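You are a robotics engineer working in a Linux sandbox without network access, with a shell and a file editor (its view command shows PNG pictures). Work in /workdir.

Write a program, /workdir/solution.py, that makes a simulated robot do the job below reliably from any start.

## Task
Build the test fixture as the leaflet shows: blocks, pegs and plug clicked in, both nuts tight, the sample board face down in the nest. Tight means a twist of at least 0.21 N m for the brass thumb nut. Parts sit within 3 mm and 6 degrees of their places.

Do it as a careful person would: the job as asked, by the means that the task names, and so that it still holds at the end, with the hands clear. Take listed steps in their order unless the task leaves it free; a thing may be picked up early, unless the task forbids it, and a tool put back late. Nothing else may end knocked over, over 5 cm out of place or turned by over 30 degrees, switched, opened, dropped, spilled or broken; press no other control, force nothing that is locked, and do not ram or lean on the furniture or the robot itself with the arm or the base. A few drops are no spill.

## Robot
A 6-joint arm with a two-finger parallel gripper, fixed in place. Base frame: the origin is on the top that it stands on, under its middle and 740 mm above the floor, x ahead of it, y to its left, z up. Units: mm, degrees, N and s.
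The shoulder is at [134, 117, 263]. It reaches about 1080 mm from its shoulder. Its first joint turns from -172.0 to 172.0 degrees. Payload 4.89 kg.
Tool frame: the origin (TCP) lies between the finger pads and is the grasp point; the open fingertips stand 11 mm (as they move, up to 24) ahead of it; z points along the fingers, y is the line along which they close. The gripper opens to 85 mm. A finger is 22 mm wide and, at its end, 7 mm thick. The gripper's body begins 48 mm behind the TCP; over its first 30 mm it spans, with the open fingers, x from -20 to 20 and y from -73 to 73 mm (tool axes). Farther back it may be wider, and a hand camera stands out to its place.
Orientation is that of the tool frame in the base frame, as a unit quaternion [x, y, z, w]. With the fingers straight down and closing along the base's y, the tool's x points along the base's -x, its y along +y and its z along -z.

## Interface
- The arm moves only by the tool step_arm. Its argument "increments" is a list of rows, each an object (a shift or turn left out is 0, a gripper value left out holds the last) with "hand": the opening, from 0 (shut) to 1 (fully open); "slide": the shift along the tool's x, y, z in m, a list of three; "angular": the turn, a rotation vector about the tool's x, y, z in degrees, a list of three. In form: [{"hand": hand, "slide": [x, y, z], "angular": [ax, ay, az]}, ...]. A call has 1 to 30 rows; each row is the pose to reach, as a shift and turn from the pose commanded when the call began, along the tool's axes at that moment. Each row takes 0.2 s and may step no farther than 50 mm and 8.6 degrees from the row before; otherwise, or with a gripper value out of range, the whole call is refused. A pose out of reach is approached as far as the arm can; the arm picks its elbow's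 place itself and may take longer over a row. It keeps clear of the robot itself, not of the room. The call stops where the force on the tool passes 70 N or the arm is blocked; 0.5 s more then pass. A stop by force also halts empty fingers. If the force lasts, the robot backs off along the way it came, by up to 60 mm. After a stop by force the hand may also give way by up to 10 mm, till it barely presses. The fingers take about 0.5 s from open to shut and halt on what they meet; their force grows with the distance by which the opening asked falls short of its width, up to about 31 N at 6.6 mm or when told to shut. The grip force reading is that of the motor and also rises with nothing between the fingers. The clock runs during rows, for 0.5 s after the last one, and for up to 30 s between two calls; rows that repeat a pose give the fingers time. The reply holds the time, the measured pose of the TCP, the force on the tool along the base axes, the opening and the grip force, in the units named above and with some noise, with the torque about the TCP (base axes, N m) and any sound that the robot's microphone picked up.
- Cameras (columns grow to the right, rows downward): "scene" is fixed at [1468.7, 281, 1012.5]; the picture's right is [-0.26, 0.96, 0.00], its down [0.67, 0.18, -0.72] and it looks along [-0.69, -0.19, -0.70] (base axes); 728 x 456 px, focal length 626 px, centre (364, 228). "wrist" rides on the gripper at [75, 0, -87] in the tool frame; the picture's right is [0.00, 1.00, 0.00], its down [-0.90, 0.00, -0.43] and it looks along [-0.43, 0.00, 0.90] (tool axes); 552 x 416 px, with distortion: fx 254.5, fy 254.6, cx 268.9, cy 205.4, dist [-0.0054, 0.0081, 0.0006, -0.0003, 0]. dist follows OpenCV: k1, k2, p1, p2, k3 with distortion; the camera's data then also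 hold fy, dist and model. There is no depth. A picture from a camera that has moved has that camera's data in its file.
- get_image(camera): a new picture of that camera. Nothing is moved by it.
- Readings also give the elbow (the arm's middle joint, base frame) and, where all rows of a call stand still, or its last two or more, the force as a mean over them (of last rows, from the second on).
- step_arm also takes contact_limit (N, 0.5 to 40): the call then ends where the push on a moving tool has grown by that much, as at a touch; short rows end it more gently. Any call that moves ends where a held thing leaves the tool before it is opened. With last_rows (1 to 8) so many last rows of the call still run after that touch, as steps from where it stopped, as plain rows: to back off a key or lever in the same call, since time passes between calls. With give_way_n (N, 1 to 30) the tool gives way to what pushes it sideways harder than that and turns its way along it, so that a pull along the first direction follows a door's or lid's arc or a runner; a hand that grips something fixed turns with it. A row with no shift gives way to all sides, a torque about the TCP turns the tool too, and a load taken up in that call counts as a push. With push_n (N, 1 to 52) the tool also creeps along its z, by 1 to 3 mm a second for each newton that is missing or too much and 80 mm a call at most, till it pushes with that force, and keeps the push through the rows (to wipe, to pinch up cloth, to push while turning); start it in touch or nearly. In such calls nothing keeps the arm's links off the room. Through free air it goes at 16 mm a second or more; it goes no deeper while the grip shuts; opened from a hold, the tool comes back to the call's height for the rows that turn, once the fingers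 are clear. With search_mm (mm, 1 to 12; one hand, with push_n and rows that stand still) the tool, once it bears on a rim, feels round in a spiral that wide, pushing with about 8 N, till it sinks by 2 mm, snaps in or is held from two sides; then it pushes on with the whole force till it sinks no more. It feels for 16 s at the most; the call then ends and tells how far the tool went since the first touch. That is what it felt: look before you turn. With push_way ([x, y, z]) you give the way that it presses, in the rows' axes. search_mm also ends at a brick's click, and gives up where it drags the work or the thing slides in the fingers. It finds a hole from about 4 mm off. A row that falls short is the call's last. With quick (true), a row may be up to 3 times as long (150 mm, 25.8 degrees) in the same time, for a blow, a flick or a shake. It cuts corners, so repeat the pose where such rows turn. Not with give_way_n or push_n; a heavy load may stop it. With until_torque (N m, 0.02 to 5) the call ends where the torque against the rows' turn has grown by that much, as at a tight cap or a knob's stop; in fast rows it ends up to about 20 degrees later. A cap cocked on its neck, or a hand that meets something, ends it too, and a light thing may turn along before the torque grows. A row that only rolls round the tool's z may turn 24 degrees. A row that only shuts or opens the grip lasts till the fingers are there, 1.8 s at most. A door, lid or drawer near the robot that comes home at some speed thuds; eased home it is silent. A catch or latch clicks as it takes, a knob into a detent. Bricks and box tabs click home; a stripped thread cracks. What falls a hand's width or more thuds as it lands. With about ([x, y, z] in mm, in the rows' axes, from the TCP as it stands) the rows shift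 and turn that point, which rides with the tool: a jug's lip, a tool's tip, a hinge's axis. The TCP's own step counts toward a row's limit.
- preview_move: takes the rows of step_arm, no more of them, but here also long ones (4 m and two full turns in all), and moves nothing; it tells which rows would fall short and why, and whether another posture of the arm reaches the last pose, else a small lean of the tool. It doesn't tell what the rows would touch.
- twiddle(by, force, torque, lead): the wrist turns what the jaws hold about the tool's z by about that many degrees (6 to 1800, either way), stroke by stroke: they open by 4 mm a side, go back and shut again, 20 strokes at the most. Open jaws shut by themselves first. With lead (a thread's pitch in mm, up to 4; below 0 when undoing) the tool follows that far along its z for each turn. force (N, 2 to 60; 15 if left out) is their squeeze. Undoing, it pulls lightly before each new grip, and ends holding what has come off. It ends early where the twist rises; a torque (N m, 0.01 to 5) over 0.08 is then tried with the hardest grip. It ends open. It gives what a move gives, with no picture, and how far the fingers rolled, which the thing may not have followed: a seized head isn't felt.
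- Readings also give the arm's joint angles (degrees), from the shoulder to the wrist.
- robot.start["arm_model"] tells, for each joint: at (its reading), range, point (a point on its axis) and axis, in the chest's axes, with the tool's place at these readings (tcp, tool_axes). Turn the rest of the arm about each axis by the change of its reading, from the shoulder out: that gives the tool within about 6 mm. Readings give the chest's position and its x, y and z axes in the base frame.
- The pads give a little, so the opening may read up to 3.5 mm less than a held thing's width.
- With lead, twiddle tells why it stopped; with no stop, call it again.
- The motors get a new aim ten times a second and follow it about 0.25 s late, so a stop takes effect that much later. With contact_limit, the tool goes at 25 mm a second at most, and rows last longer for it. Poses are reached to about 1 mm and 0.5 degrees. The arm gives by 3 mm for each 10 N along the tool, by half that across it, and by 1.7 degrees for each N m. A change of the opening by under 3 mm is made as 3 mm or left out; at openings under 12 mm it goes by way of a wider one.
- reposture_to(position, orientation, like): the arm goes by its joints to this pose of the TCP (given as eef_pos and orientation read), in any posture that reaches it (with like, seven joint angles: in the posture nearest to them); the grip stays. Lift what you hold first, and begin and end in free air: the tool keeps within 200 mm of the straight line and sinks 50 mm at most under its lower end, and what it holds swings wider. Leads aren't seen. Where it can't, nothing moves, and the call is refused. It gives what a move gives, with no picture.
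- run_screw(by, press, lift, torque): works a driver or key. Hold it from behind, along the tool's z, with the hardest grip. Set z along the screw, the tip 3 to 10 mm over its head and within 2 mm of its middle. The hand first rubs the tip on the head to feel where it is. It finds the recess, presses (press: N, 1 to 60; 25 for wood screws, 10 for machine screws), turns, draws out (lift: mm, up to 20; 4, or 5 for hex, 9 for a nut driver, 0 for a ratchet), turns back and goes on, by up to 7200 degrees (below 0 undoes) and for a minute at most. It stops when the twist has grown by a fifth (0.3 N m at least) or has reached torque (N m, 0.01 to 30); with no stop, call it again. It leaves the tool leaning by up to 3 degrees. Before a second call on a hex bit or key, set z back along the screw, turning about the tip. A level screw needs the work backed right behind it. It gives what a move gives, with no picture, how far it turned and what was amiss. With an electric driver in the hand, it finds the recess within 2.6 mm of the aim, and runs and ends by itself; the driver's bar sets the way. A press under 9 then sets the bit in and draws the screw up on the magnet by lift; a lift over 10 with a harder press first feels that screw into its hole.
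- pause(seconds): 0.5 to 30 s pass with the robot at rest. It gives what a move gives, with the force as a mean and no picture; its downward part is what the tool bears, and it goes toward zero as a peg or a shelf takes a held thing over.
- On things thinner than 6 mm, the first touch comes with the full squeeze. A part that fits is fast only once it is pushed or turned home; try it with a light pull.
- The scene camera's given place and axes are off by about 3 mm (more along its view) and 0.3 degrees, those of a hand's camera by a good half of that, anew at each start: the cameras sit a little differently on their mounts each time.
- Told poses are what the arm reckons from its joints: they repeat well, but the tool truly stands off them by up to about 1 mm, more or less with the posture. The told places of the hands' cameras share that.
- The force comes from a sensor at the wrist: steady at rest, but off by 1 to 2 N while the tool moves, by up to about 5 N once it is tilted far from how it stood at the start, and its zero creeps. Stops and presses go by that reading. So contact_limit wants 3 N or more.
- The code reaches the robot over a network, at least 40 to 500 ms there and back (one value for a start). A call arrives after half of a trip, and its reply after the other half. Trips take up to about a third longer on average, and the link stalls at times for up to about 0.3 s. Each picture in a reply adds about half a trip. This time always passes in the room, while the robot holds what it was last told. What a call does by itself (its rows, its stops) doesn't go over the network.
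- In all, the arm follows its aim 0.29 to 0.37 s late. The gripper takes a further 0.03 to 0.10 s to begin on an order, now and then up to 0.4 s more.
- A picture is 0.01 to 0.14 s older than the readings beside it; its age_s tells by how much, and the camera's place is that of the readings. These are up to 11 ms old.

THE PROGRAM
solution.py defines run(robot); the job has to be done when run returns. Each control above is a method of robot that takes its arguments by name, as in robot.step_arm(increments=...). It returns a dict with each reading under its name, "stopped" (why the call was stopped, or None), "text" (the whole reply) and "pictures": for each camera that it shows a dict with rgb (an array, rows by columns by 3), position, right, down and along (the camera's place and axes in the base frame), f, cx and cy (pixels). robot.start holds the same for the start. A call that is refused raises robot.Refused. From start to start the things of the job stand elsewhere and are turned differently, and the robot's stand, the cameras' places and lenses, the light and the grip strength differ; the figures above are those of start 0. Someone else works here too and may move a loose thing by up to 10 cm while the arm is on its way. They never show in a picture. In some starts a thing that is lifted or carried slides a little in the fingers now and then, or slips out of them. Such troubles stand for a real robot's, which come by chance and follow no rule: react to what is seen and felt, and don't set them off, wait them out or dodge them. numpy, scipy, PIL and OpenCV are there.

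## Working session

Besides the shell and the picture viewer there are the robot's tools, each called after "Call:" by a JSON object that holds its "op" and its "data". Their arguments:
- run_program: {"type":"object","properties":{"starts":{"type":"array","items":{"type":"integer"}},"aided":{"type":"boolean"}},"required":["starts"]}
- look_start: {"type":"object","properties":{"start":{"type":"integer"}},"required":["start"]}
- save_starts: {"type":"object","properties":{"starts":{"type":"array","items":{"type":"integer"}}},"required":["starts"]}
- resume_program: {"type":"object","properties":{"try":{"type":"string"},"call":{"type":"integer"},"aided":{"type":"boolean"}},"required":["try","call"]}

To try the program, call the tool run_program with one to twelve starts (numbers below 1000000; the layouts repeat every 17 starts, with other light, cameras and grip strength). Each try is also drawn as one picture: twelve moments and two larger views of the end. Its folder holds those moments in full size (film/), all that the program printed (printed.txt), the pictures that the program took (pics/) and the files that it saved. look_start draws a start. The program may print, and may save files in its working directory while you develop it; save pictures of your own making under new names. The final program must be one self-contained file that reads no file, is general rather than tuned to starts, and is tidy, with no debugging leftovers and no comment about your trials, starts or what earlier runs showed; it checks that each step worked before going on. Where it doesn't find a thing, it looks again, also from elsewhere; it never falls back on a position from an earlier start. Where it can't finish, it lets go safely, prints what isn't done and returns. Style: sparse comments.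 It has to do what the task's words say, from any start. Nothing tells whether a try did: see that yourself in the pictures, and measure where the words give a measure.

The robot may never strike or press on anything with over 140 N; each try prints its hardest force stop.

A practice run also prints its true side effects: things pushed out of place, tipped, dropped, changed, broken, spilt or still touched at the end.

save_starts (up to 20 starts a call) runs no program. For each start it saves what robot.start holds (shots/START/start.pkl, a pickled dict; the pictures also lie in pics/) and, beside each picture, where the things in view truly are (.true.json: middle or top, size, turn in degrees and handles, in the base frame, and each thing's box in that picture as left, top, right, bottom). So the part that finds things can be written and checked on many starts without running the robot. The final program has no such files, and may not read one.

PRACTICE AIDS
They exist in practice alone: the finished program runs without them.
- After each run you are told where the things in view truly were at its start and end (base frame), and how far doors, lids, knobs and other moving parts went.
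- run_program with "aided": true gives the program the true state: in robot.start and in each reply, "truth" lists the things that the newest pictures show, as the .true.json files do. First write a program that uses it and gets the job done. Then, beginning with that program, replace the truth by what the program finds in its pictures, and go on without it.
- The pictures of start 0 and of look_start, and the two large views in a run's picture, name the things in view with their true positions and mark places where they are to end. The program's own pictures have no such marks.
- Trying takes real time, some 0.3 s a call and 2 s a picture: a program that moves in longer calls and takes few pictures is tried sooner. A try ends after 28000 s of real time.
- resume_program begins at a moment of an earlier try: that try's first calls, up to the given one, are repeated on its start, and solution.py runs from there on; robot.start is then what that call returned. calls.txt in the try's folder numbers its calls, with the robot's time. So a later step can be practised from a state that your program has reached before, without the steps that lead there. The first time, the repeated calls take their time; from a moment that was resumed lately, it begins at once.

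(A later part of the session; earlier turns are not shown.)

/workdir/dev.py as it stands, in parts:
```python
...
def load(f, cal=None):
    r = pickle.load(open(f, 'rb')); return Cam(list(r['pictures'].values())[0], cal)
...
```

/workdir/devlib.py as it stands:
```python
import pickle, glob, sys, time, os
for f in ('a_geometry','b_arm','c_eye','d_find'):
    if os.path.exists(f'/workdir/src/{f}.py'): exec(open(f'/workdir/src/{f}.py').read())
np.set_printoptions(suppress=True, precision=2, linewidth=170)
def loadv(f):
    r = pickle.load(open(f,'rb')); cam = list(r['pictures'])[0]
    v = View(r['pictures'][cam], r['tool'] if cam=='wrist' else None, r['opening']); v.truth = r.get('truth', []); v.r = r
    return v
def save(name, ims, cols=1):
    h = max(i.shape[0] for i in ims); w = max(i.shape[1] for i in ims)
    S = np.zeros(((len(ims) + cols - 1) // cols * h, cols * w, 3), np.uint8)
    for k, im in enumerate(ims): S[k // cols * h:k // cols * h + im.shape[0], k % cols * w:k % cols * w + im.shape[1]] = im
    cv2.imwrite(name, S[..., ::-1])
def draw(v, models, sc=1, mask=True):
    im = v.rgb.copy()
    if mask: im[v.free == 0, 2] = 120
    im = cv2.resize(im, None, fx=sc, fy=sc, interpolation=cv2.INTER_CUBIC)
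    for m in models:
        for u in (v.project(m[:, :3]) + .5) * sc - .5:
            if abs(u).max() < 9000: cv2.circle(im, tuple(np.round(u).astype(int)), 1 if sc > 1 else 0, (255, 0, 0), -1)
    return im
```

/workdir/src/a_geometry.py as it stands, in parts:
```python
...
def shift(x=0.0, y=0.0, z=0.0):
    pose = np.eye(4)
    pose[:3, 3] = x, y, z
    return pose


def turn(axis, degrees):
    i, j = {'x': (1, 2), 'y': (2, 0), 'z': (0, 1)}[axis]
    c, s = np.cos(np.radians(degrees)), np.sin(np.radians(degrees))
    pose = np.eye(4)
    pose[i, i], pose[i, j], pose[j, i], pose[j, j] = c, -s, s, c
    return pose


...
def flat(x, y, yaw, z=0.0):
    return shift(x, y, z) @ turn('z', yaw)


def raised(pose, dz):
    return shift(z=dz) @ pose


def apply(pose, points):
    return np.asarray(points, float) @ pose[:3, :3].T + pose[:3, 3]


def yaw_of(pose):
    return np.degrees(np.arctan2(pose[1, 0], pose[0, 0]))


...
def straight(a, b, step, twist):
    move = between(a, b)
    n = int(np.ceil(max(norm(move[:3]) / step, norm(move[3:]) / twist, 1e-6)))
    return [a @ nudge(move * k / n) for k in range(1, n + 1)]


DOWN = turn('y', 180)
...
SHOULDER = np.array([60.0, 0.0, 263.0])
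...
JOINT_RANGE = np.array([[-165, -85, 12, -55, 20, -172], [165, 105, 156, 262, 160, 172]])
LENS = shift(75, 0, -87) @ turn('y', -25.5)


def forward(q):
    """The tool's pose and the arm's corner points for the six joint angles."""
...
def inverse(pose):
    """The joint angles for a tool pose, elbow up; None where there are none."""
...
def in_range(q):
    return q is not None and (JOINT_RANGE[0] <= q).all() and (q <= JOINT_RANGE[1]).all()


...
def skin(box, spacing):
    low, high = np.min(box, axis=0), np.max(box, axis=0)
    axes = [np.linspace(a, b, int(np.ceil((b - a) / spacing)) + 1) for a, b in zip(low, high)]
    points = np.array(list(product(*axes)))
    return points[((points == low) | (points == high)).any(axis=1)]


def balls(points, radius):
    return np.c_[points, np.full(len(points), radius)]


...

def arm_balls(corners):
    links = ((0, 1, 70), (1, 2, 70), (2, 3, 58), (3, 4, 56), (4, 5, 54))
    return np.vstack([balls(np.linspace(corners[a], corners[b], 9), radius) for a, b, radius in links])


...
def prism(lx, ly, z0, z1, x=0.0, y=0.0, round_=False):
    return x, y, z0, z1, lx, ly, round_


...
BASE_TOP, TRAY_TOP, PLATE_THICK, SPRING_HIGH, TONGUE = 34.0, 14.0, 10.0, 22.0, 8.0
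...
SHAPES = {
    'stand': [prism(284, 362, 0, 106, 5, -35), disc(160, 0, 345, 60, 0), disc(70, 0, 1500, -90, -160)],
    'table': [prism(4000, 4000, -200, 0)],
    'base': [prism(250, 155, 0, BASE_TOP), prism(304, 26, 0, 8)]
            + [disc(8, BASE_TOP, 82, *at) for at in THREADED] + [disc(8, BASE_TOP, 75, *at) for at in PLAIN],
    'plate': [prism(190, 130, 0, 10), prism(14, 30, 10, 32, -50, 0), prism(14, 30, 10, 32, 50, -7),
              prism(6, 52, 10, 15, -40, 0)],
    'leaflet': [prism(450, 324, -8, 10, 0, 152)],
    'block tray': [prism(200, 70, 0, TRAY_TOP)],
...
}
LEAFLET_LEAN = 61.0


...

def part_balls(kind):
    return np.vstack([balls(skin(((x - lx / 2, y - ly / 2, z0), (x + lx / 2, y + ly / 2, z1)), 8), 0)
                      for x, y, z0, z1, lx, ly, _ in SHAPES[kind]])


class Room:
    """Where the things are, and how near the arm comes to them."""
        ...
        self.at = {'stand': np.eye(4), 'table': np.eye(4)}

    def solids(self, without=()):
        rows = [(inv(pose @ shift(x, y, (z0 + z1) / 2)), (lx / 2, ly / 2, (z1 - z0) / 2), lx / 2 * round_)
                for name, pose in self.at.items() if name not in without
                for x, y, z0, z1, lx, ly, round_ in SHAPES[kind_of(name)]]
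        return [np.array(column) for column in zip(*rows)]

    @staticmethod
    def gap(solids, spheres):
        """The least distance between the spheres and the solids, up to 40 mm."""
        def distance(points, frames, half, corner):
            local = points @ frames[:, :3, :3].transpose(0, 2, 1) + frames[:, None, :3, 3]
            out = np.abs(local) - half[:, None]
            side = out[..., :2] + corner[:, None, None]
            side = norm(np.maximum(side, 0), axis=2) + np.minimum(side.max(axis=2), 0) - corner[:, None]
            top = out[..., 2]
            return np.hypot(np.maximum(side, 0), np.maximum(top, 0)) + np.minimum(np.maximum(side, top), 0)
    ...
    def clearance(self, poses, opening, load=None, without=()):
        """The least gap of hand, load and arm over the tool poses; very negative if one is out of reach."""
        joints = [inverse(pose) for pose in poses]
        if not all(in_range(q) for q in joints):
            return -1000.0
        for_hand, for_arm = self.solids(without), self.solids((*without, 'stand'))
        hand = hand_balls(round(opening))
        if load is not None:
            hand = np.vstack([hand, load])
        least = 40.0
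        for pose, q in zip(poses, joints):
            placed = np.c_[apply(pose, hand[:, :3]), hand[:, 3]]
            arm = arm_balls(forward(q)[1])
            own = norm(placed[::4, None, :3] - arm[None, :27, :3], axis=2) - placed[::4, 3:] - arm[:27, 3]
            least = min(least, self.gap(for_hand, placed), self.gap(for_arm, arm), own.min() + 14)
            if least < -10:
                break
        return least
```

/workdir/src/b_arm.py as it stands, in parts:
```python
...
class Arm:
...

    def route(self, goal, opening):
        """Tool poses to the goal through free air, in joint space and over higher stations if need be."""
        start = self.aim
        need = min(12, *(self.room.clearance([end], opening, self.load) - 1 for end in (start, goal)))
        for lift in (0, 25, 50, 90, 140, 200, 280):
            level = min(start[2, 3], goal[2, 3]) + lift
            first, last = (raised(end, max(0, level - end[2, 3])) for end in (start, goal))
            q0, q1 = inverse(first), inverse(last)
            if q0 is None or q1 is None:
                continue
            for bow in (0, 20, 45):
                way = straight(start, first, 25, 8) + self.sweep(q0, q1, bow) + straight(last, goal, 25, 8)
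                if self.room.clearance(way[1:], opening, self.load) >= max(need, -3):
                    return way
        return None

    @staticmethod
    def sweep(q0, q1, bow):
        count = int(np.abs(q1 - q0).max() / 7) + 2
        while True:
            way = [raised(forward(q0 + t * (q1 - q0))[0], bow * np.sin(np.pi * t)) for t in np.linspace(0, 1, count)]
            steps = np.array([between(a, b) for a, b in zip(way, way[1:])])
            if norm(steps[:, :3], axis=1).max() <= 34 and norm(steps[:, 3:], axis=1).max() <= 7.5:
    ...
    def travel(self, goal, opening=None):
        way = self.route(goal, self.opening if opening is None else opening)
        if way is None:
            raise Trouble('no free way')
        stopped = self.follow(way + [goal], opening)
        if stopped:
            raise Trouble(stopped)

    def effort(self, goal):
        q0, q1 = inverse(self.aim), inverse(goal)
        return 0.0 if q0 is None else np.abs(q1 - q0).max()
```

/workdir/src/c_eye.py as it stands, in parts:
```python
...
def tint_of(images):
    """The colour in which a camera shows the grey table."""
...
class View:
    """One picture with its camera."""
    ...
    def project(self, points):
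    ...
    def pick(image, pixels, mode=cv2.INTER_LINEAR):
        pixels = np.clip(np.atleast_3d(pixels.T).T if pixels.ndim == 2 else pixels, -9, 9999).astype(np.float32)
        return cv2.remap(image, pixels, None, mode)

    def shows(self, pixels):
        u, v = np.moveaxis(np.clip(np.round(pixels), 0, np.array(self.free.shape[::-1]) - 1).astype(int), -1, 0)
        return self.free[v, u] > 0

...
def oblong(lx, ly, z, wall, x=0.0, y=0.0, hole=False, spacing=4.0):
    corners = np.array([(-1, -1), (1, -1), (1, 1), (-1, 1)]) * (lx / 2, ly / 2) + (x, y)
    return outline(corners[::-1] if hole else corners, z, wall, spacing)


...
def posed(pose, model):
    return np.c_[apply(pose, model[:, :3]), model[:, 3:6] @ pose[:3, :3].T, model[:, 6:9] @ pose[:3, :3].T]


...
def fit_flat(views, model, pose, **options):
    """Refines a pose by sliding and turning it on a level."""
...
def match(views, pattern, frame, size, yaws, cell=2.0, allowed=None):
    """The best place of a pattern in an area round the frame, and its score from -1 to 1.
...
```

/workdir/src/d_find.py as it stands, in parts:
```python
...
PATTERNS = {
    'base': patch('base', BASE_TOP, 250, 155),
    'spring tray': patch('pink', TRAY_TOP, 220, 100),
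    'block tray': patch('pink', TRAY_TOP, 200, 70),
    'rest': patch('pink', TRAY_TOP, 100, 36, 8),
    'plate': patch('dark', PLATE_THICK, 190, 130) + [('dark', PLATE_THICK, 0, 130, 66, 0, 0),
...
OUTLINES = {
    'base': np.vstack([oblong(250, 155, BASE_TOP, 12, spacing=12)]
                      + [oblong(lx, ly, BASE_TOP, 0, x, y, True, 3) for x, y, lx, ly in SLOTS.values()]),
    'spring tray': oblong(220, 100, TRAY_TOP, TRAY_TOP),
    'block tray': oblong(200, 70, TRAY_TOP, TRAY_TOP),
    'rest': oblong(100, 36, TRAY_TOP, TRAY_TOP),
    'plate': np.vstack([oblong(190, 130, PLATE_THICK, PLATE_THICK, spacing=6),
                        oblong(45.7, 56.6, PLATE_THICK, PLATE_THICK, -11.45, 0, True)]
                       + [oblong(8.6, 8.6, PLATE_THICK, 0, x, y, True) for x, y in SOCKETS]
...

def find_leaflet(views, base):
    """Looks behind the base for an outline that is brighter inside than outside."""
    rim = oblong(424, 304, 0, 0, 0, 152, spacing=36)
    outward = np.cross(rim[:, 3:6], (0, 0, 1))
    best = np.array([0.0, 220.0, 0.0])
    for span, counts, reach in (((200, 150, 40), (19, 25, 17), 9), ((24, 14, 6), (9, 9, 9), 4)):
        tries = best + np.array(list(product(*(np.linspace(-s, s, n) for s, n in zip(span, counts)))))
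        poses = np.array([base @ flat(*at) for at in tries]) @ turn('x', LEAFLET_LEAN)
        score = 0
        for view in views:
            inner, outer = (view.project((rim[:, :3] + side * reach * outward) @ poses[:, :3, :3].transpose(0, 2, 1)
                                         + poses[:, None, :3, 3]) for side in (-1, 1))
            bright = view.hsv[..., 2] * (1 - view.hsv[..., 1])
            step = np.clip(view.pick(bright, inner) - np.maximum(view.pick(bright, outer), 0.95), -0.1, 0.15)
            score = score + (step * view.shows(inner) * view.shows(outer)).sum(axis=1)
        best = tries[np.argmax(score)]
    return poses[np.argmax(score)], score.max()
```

View /workdir/v/a.png

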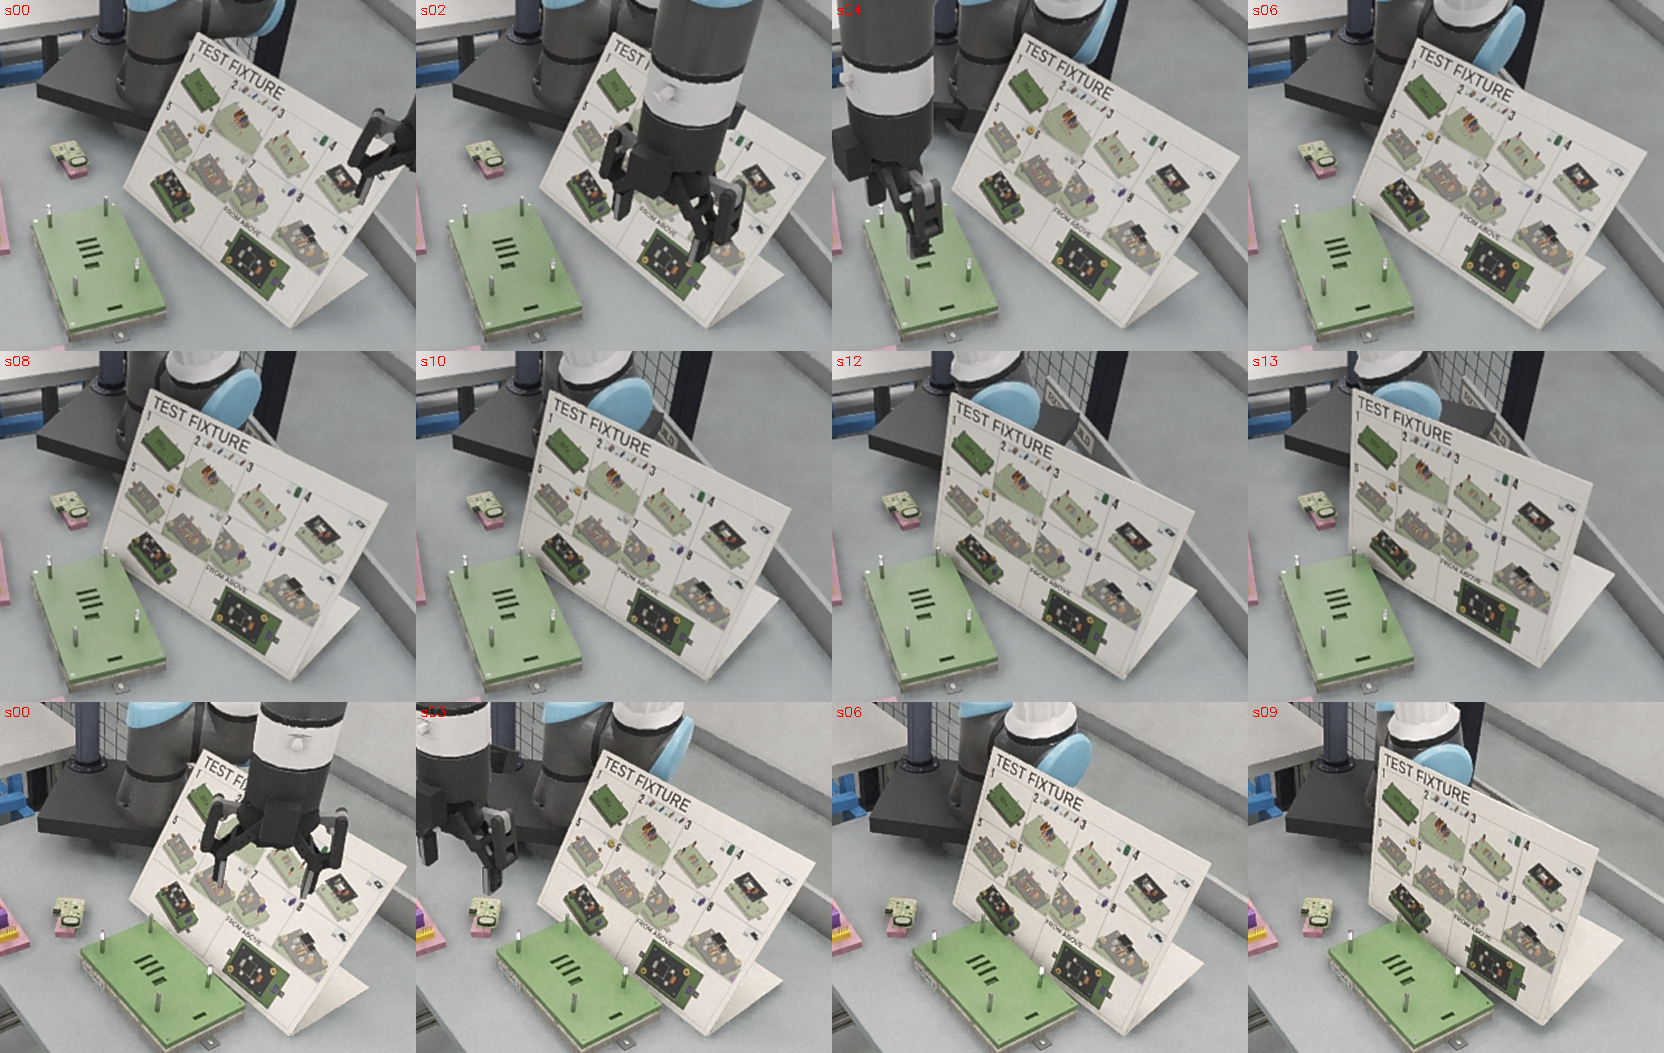

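```bash
cd /workdir && cat > t8.py <<'E'
from devlib import *
ims=[]
def cyl(q0,y,r):
    a=np.linspace(0,2*np.pi,60); return apply(flat(60,0,q0,263),np.c_[r*np.cos(a),y+0*a,r*np.sin(a)])
for s,f in ((5,'runs/017_start5/s08.pkl'),(13,'runs/017_start13/s06.pkl')):
    v=loadv(f); q0=v.r['q'][0]
    im=draw(v,[cyl(q0,200,58),cyl(q0,70,58)],3,False)
    c=(v.project([60,100,263])*3).astype(int); ims.append(im[max(0,c[1]-200):max(0,c[1]-200)+450,c[0]-300:c[0]+300])
for s in (0,16,5,13):
    r=pickle.load(open(f'shots/{s}/start.pkl','rb')); v=View(r['pictures']['scene']); B=flat(465,83,45)
    leaf,ls=find_leaflet([v],B); leaf,q=fit_flat([v],oblong(420,300,0,0,0,150,spacing=10),raised(leaf,7))
    L=flat(*leaf[:2,3],yaw_of(leaf))
    ms=[posed(L,oblong(420,170,3,0,0,85))]+[apply(B,[[x,y,0] for x in range(-300,700,8)]) for y in (400,450,500)]
    im=draw(v,ms,1.6,False); ims.append(im[60:510,560:1160])
save('v/a.png',ims,3)
E
python t8.py
```

```text
(no output)
```

View /workdir/v/a.png

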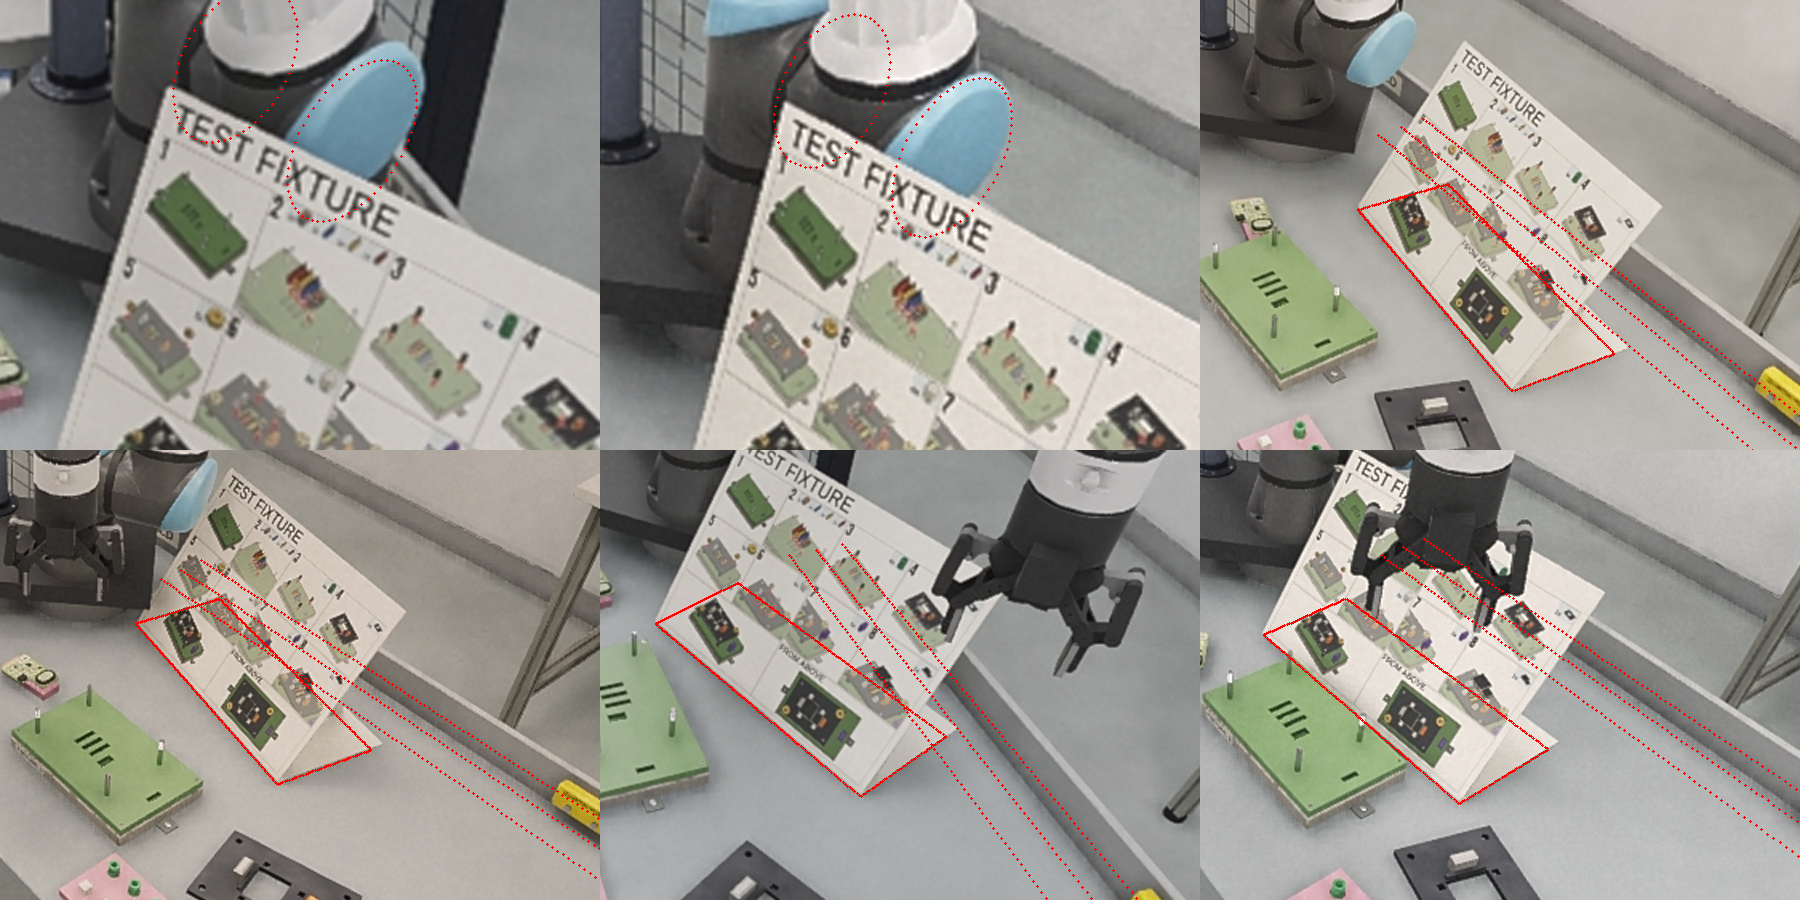

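```bash
cd /workdir && python - <<'E'
import re
p='src/a_geometry.py'; s=open(p).read()
s=s.replace('''LENS = shift(75, 0, -87) @ turn('y', -25.5)
''','''LENS = shift(75, 0, -87) @ turn('y', -25.5)
SHOULDER_SWEEP = 218.0
''')
s=s.replace('''def arm_balls(corners):
    links = ((0, 1, 70), (1, 2, 70), (2, 3, 58), (3, 4, 56), (4, 5, 54))
    return np.vstack([balls(np.linspace(corners[a], corners[b], 9), radius) for a, b, radius in links])
''','''def arm_balls(q):
    """The shoulder's housing and the links; the last 18 balls are the wrist."""
    corners = forward(q)[1]
    angle = np.radians(np.arange(0, 360, 30))
    cap = apply(flat(*SHOULDER[:2], q[0], SHOULDER[2]), np.c_[42 * np.cos(angle), 185 + 0 * angle, 42 * np.sin(angle)])
    links = [(SHOULDER, corners[0], 66)] + [(*corners[k:k + 2], r) for k, r in enumerate((66, 70, 58, 56, 54))]
    return np.vstack([balls(cap, 28)] + [balls(np.linspace(a, b, 9), radius) for a, b, radius in links])
''')
s=s.replace("""    'leaflet': [prism(450, 324, -8, 10, 0, 152)],""","""    'leaflet': [prism(426, 306, -8, 2, 0, 150)],""")
s=s.replace('''LEAFLET_LEAN = 61.0
''','''POCKETS = {
    'block tray': {name: (38 * k - 76, 0, 14) for k, name in enumerate(('blue', 'coupler', 'red', 'plug', 'yellow'))},
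    'spring tray': {**{f'spring {k + 1}': (40 * k - 85, 25, 8) for k in range(4)},
                    **{f'peg {k + 1}': (40 * k - 85, -25, 14) for k in range(4)},
                    'nut 1': (82.5, -25, 13), 'nut 2': (82.5, 25, 13)},
}
EASEL = shift(z=7) @ turn('x', 60)
''')
s=s.replace('''            arm = arm_balls(forward(q)[1])
            own = norm(placed[::4, None, :3] - arm[None, :27, :3], axis=2) - placed[::4, 3:] - arm[:27, 3]
''','''            arm = arm_balls(q)
            own = norm(placed[::4, None, :3] - arm[None, :-18, :3], axis=2) - placed[::4, 3:] - arm[:-18, 3]
''')
s=s.replace('''def part_balls(kind):
    return np.vstack([balls(skin(((x - lx / 2, y - ly / 2, z0), (x + lx / 2, y + ly / 2, z1)), 8), 0)
                      for x, y, z0, z1, lx, ly, _ in SHAPES[kind]])
''','''def part_points(kind, spacing=8):
    return np.vstack([skin(((x - lx / 2, y - ly / 2, z0), (x + lx / 2, y + ly / 2, z1)), spacing)
                      for x, y, z0, z1, lx, ly, _ in SHAPES[kind]])
''')
open(p,'w').write(s)

p='src/b_arm.py'; s=open(p).read()
a=s.index('    def route('); b=s.index('    @staticmethod\n    def sweep')
s=s[:a]+'''    def route(self, goal, opening):
        """Tool poses to the goal through free air: up, across by the joints, and down."""
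        def clear(poses):
            return self.room.clearance(poses, opening, self.load)

        start, best, found = self.aim, -99, None
        need = min(2, clear([start]) - 1, clear([goal]) - 1)
        for lift, bow in product((0, 25, 50, 90, 140, 200, 280), (0, 40)):
            level = min(start[2, 3], goal[2, 3]) + lift
            first, last = (raised(end, max(0, level - end[2, 3])) for end in (start, goal))
            q0, q1 = inverse(first), inverse(last)
            if q0 is None or q1 is None:
                continue
            up, across, down = straight(start, first, 25, 8), self.sweep(q0, q1, bow), straight(last, goal, 25, 8)
            gap = clear(across) if min(pose[2, 3] for pose in across) > level - 12 else -99
            if gap >= need and gap - lift / 100 > best and clear(up + down) >= need:
                best, found = gap - lift / 100, up + [first] * (len(up) > 1) + across + [last] * (len(down) > 1) + down
                if gap >= 14:
                    break
        return found

'''+s[b:]
s=s.replace('''        way = self.route(goal, self.opening if opening is None else opening)
''','''        way = self.route(goal, max(self.opening, opening or 0))
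''')
s=s.replace('''    def effort(self, goal):
        q0, q1 = inverse(self.aim), inverse(goal)
        return 0.0 if q0 is None else np.abs(q1 - q0).max()
''','''    def effort(self, *poses):
        """The joint travel through the poses in degrees, endless if one is out of reach."""
        joints = [inverse(pose) for pose in (self.aim, *poses)]
        if not all(in_range(q) for q in joints[1:]):
            return np.inf
        return sum(np.abs(b - a).max() for a, b in zip(joints, joints[1:]) if a is not None)
''')
open(p,'w').write(s)

p='src/d_find.py'; s=open(p).read()
a=s.index('def find_leaflet')
s=s[:a]+'''def find_leaflet(views, base):
    """Looks behind the base for an outline that is brighter inside than outside."""
    rim = oblong(420, 300, 0, 0, 0, 150, spacing=36)
    outward = np.cross(rim[:, 3:6], (0, 0, 1))
    best = np.array([0.0, 220.0, 0.0])
    for span, counts, reach in (((200, 150, 40), (21, 25, 21), 9), ((24, 14, 6), (9, 9, 9), 4)):
        tries = best + np.array(list(product(*(np.linspace(-s, s, n) for s, n in zip(span, counts)))))
        poses = np.array([base @ flat(*at) for at in tries]) @ EASEL
        score = 0
        for view in views:
            inner, outer = (view.project((rim[:, :3] + side * reach * outward) @ poses[:, :3, :3].transpose(0, 2, 1)
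                                         + poses[:, None, :3, 3]) for side in (-1, 1))
            bright = view.hsv[..., 2] * (1 - view.hsv[..., 1])
            step = np.clip(view.pick(bright, inner) - np.maximum(view.pick(bright, outer), 0.95), -0.1, 0.15)
            score = score + (step * view.shows(inner) * view.shows(outer)).sum(axis=1)
        best = tries[np.argmax(score)]
    return fit_flat(views, OUTLINES['leaflet'], poses[np.argmax(score)], reaches=(4, 3, 2))
'''
s=s.replace('''    'rest': oblong(100, 36, TRAY_TOP, TRAY_TOP),
    'plate': np''','''    'rest': oblong(100, 36, TRAY_TOP, TRAY_TOP),
    'leaflet': oblong(420, 300, 0, 0, 0, 150, spacing=10),
    'plate': np''')
open(p,'w').write(s)
E
python - <<'E'
import json,glob,numpy as np
for s in range(17):
    T={}
    for f in glob.glob(f'/workdir/shots/{s}/pics/*.true.json'):
        d=json.load(open(f))
        for t in (d if isinstance(d,list) else d.get('things',d)): T.setdefault(t['name'],t)
    r=T['red probe block']; a=np.radians(r['yaw']); u=np.array([np.cos(a),np.sin(a),0])
    print(s,[round(float((np.array(T[n]['centre'])-r['centre'])@u)) for n in ('blue probe block','coil coupler','yellow probe block') if n in T],end='; ')
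E
```

```text
0 [-76, -38, 76]; 1 [-76, -38, 76]; 2 [-76, -38, 76]; 3 [-76, -38, 76]; 4 [-76, -38, 76]; 5 [-76, -38, 76]; 6 [-75, -37, 76]; 7 [-76, -37, 76]; 8 [-76, -38, 76]; 9 [-77, -38, 76]; 10 [-76, -37, 76]; 11 [-76, -37, 76]; 12 [-76, -38, 76]; 13 [-76, -38, 77]; 14 [-76, -38, 76]; 15 [-76, -38, 76]; 16 [-76, -38, 75]; 
```

Call:
{"op": "save_starts", "data": {"starts": [17,18,19,20,21,22,23,24,25,26,27,28,29,30,31,32,33,39,43,47]}}

```text
shots/17: start.pkl, pics/000_scene.true.json, pics/000_wrist.true.json
shots/18: start.pkl, pics/000_scene.true.json, pics/000_wrist.true.json
shots/19: start.pkl, pics/000_scene.true.json, pics/000_wrist.true.json
shots/20: start.pkl, pics/000_scene.true.json, pics/000_wrist.true.json
shots/21: start.pkl, pics/000_scene.true.json, pics/000_wrist.true.json
shots/22: start.pkl, pics/000_scene.true.json, pics/000_wrist.true.json
shots/23: start.pkl, pics/000_scene.true.json, pics/000_wrist.true.json
shots/24: start.pkl, pics/000_scene.true.json, pics/000_wrist.true.json
shots/25: start.pkl, pics/000_scene.true.json, pics/000_wrist.true.json
shots/26: start.pkl, pics/000_scene.true.json, pics/000_wrist.true.json
shots/27: start.pkl, pics/000_scene.true.json, pics/000_wrist.true.json
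shots/28: start.pkl, pics/000_scene.true.json, pics/000_wrist.true.json
shots/29: start.pkl, pics/000_scene.true.json, pics/000_wrist.true.json
shots/30: start.pkl, pics/000_scene.true.json, pics/000_wrist.true.json
shots/31: start.pkl, pics/000_scene.true.json, pics/000_wrist.true.json
shots/32: start.pkl, pics/000_scene.true.json, pics/000_wrist.true.json
shots/33: start.pkl, pics/000_scene.true.json, pics/000_wrist.true.json
shots/39: start.pkl, pics/000_scene.true.json, pics/000_wrist.true.json
shots/43: start.pkl, pics/000_scene.true.json, pics/000_wrist.true.json
shots/47: start.pkl, pics/000_scene.true.json, pics/000_wrist.true.json
```

```bash
cd /workdir && cat > t8.py <<'E'
from devlib import *
for s in sorted(map(int,os.listdir('shots')),key=lambda s:(s%17,s)):
    r=pickle.load(open(f'shots/{s}/start.pkl','rb')); v=View(r['pictures']['scene'])
    B,sc=match([v],PATTERNS['base'],np.eye(4),(1800,1800),range(0,180,5),5.)
    if apply(inv(B), [0, 0, 0])[1] < 0: B = B @ turn('z', 180)
    B,bq=fit_flat([v],OUTLINES['base'],B)
    leaf,q=find_leaflet([v],B)
    P=apply(leaf,part_points('leaflet',15)); rr=norm(P[P[:,2]>180,:2]-(60,0),axis=1).min()
    room=Room(); room.at['leaflet']=leaf
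    T=shift(*r['eef_pos'])@DOWN
    print(s%17,s,B[:2,3].round(),'%.0f %.2f %.2f'%(yaw_of(B),sc,bq),'leaf %.2f'%q,leaf[:2,3].round(),'%.0f r %.0f'%(yaw_of(leaf),rr),r['eef_pos'],'clear %.0f'%room.clearance([T],85), 'tint',tint_of([r['pictures']['wrist']['rgb']]).round())
E
python t8.py
```

```text
0 0 [458.  93.] 45 0.89 0.64 leaf 0.65 [353. 287.] 39 r 237 [589.9, -177.2, 271.2] clear 40 tint [161. 165. 163.]
0 17 [464.  85.] 45 0.84 0.95 leaf 0.99 [363. 283.] 39 r 237 [487.6, -362.4, 278.5] clear 40 tint [145. 149. 147.]
1 1 [ 313. -467.] 90 0.86 0.89 leaf 0.60 [ 173. -529.] 98 r 332 [96.2, -508.7, 306.0] clear 40 tint [190. 189. 188.]
1 18 [ 326. -462.] 90 0.89 0.97 leaf 0.72 [ 190. -524.] 97 r 326 [422.8, -207.3, 319.2] clear 40 tint [164. 169. 168.]
2 2 [469.  78.] 45 0.90 0.97 leaf 0.85 [375. 255.] 62 r 161 [611.7, 242.5, 352.5] clear 34 tint [155. 157. 151.]
2 19 [466.  85.] 45 0.90 0.98 leaf 0.94 [371. 263.] 62 r 166 [611.7, 242.6, 353.2] clear 32 tint [153. 160. 162.]
3 3 [459.  80.] 45 0.87 0.92 leaf 0.90 [345. 248.] 47 r 175 [613.8, 229.7, 353.8] clear -10 tint [159. 175. 185.]
3 20 [465.  78.] 45 0.87 0.99 leaf 0.84 [355. 247.] 46 r 179 [467.7, 220.4, 356.4] clear 4 tint [147. 154. 158.]
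4 4 [457.  86.] 45 0.84 0.94 leaf 0.64 [339. 227.] 62 r 117 [476.2, 342.9, 275.4] clear 17 tint [168. 167. 163.]
4 21 [455.  78.] 45 0.88 0.98 leaf 0.83 [341. 220.] 63 r 111 [505.8, 486.0, 352.3] clear 29 tint [157. 169. 175.]
5 5 [452.  84.] 45 0.90 0.88 leaf 0.56 [328. 221.] 65 r 101 [508.8, 481.8, 352.5] clear 18 tint [178. 183. 182.]
5 22 [459.  92.] 45 0.90 0.98 leaf 0.97 [334. 228.] 65 r 110 [508.8, 481.9, 353.2] clear 26 tint [193. 200. 201.]
5 39 [461.  79.] 45 0.84 0.99 leaf 0.99 [336. 212.] 65 r 97 [429.1, 263.9, 339.6] clear 2 tint [175. 186. 188.]
6 6 [469.  84.] 45 0.91 0.99 leaf 0.90 [366. 187.] 55 r 117 [609.2, 254.5, 352.9] clear 9 tint [162. 159. 150.]
6 23 [462.  84.] 45 0.89 0.98 leaf 0.45 [356. 191.] 55 r 113 [609.3, 254.0, 353.0] clear 0 tint [154. 178. 197.]
7 7 [460.  79.] 45 0.86 0.99 leaf 0.59 [371. 215.] 45 r 161 [613.6, 229.2, 352.9] clear 12 tint [193. 197. 195.]
7 24 [467.  93.] 45 0.91 0.93 leaf 0.89 [378. 227.] 45 r 176 [405.3, 275.8, 283.1] clear 40 tint [177. 180. 180.]
8 8 [ 320. -462.] 90 0.88 0.98 leaf 0.91 [ 102. -495.] 88 r 284 [272.1, -391.7, 297.5] clear 40 tint [151. 157. 157.]
8 25 [ 324. -462.] 90 0.93 0.95 leaf 0.85 [ 107. -496.] 88 r 284 [266.1, -519.8, 324.6] clear 40 tint [184. 180. 176.]
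9 9 [470.  89.] 45 0.81 0.60 leaf 0.99 [360. 181.] 54 r 108 [596.5, 250.2, 380.9] clear 1 tint [143. 145. 139.]
9 26 [455.  83.] 45 0.90 0.95 leaf 0.75 [347. 182.] 55 r 100 [489.1, 507.2, 352.7] clear 22 tint [148. 159. 162.]
9 43 [468.  80.] 45 0.90 0.98 leaf 0.97 [363. 178.] 54 r 109 [488.4, 507.5, 352.8] clear 34 tint [163. 171. 176.]
10 10 [466.  86.] 45 0.91 0.99 leaf 0.92 [383. 263.] 43 r 213 [607.2, 130.2, 359.7] clear 17 tint [179. 183. 181.]
10 27 [472.  82.] 45 0.89 0.91 leaf 0.58 [387. 256.] 43 r 211 [553.3, -141.1, 332.5] clear 5 tint [161. 167. 170.]
11 11 [ 317. -459.] 89 0.88 0.94 leaf 0.59 [ 151. -587.] 97 r 389 [498.1, -95.4, 355.7] clear 40 tint [195. 204. 206.]
11 28 [ 314. -464.] 90 0.88 0.96 leaf 0.78 [ 151. -594.] 98 r 399 [517.7, -223.7, 311.8] clear 40 tint [153. 153. 150.]
12 12 [464.  88.] 45 0.85 0.62 leaf 0.65 [388. 196.] 55 r 135 [610.5, 249.3, 353.2] clear 32 tint [177. 175. 170.]
12 29 [461.  97.] 44 0.83 0.51 leaf 0.58 [371. 202.] 53 r 135 [302.4, 337.2, 277.7] clear -1 tint [178. 188. 192.]
13 13 [463.  83.] 45 0.89 0.96 leaf 0.77 [384. 145.] 47 r 113 [617.8, 200.3, 353.1] clear 8 tint [175. 179. 180.]
13 30 [459.  77.] 45 0.87 0.97 leaf 0.74 [379. 140.] 48 r 104 [617.9, 200.6, 352.8] clear 3 tint [183. 195. 198.]
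13 47 [478.  81.] 45 0.90 0.94 leaf 0.58 [395. 141.] 47 r 118 [535.0, 166.4, 296.3] clear 14 tint [176. 175. 171.]
14 14 [473.  79.] 45 0.91 0.93 leaf 0.73 [379. 201.] 51 r 144 [472.3, 223.6, 155.0] clear 23 tint [175. 167. 162.]
14 31 [464.  81.] 45 0.89 0.97 leaf 0.81 [372. 205.] 51 r 142 [473.1, 223.2, 155.7] clear 16 tint [152. 157. 165.]
15 15 [468.  84.] 45 0.89 0.94 leaf 0.70 [407. 225.] 40 r 202 [619.4, 183.4, 352.9] clear 32 tint [153. 161. 162.]
15 32 [466.  83.] 45 0.83 0.59 leaf 0.70 [398. 221.] 42 r 190 [618.6, 159.8, 344.6] clear 14 tint [169. 168. 161.]
16 16 [469.  90.] 45 0.90 0.93 leaf 0.87 [287. 228.] 33 r 196 [467.5, 15.0, 325.9] clear 20 tint [183. 189. 187.]
16 33 [470.  83.] 45 0.89 0.97 leaf 0.58 [313. 237.] 33 r 205 [514.9, 358.1, 286.1] clear 38 tint [173. 175. 172.]
```

```bash
cd /workdir && cat > t8.py <<'E'
from devlib import *
for s in sorted(map(int,os.listdir('shots')),key=lambda s:(s%17,s)):
    if s%17 in (1,8,11): continue
    r=pickle.load(open(f'shots/{s}/start.pkl','rb')); v=View(r['pictures']['scene'])
    B,sc=match([v],PATTERNS['base'],np.eye(4),(1800,1800),range(0,180,5),5.)
    if apply(inv(B), [0, 0, 0])[1] < 0: B = B @ turn('z', 180)
    B,bq=fit_flat([v],OUTLINES['base'],B,reaches=(8,6,3,2))
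    leaf,q=find_leaflet([v],B)
    leaf=flat(465,83,45)@inv(B)@leaf
    room=Room(); room.at['leaflet']=leaf; so=room.solids(('stand','table'))
    qs=np.arange(-70,50,10); g=[room.gap(so,arm_balls([a,10,90,100,90,0])[:21]) for a in qs]
    print(s%17,s,'%.2f'%bq,leaf[:2,3].round(),'q0 %5.0f'%r['joint angles'][0],np.round(g).astype(int))
E
python t8.py
```

```text
0 0 0.97 [365. 283.] q0   -32 [40 40 40 40 38 34 33 37 40 40 40 40]
0 17 0.95 [365. 282.] q0   -54 [40 40 40 40 38 35 34 38 40 40 40 40]
2 2 0.98 [371. 260.] q0    11 [ 32  10 -12 -31 -36 -32 -18   6  29  40  40  40]
2 19 0.98 [370. 261.] q0    11 [ 32  10 -12 -32 -36 -33 -19   5  28  40  40  40]
3 3 0.91 [352. 252.] q0    10 [ 40  40  40  14 -13 -19 -22 -16   0  30  40  40]
3 20 0.99 [354. 252.] q0    12 [ 40  40  40  13 -14 -20 -21 -15   1  31  40  40]
4 4 0.94 [347. 224.] q0    25 [  5 -11 -29 -47 -65 -58 -38 -18   0  16  30  40]
4 21 0.97 [350. 224.] q0    36 [  0 -17 -35 -53 -71 -52 -32 -13   5  20  32  40]
5 5 0.88 [341. 220.] q0    35 [ -9 -25 -41 -56 -71 -52 -35 -17  -3  10  22  30]
5 22 0.98 [340. 218.] q0    35 [ -9 -24 -40 -56 -71 -54 -37 -19  -5   9  20  29]
5 39 0.99 [341. 216.] q0    18 [-10 -25 -41 -57 -70 -53 -36 -19  -4   9  20  28]
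6 6 0.99 [362. 187.] q0    12 [ -2 -18 -34 -51 -70 -55 -35 -17   1  16  29  39]
6 23 0.99 [362. 189.] q0    12 [  0 -16 -33 -50 -69 -56 -36 -16   1  17  31  40]
7 7 0.98 [376. 219.] q0    10 [ 40  36  10 -18 -27 -32 -27 -15  17  40  40  40]
7 24 0.94 [375. 217.] q0    21 [ 40  37  11 -17 -28 -31 -28 -16  16  40  40  40]
9 9 0.95 [361. 181.] q0    12 [ -5 -21 -37 -53 -71 -53 -35 -18  -1  14  26  35]
9 26 0.95 [357. 183.] q0    38 [ -6 -22 -37 -52 -71 -54 -38 -20  -4  10  22  32]
9 43 0.98 [360. 181.] q0    38 [ -5 -21 -36 -52 -71 -54 -36 -19  -2  13  25  34]
10 10 0.99 [381. 260.] q0    -0 [40 40 39 15  5  6  6 14 34 40 40 40]
10 27 0.90 [380. 257.] q0   -31 [40 40 40 16  5  6  7 14 34 40 40 40]
12 12 0.93 [394. 197.] q0    12 [ -7 -28 -48 -61 -49 -26  -3  17  35  40  40  40]
12 29 0.51 [374. 186.] q0    36 [ -1 -20 -38 -56 -66 -46 -26  -5  12  28  40  40]
13 13 0.96 [385. 145.] q0     7 [-17 -33 -51 -69 -56 -36 -18  -1  14  27  37  40]
13 30 0.97 [385. 146.] q0     7 [-17 -33 -50 -69 -56 -36 -19  -1  14  27  37  40]
13 47 0.93 [382. 144.] q0     4 [-14 -29 -46 -65 -61 -41 -22  -5  11  25  35  40]
14 14 0.93 [373. 205.] q0    12 [ 27   7 -13 -33 -49 -48 -33 -11  13  34  40  40]
14 31 0.97 [373. 207.] q0    12 [ 26   6 -14 -34 -50 -48 -32 -10  13  34  40  40]
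15 15 0.94 [403. 224.] q0     5 [40 40 12 -7 -8 -6 -3 14 40 40 40 40]
15 32 0.96 [402. 227.] q0     3 [ 40  39  11 -10 -10  -8  -6  12  40  40  40  40]
16 16 0.93 [284. 221.] q0   -17 [40 40 40 40 40 23  6 -3 -3  3 24 40]
16 33 0.98 [308. 237.] q0    25 [40 40 40 40 40 21  8  7 12 24 40 40]
```

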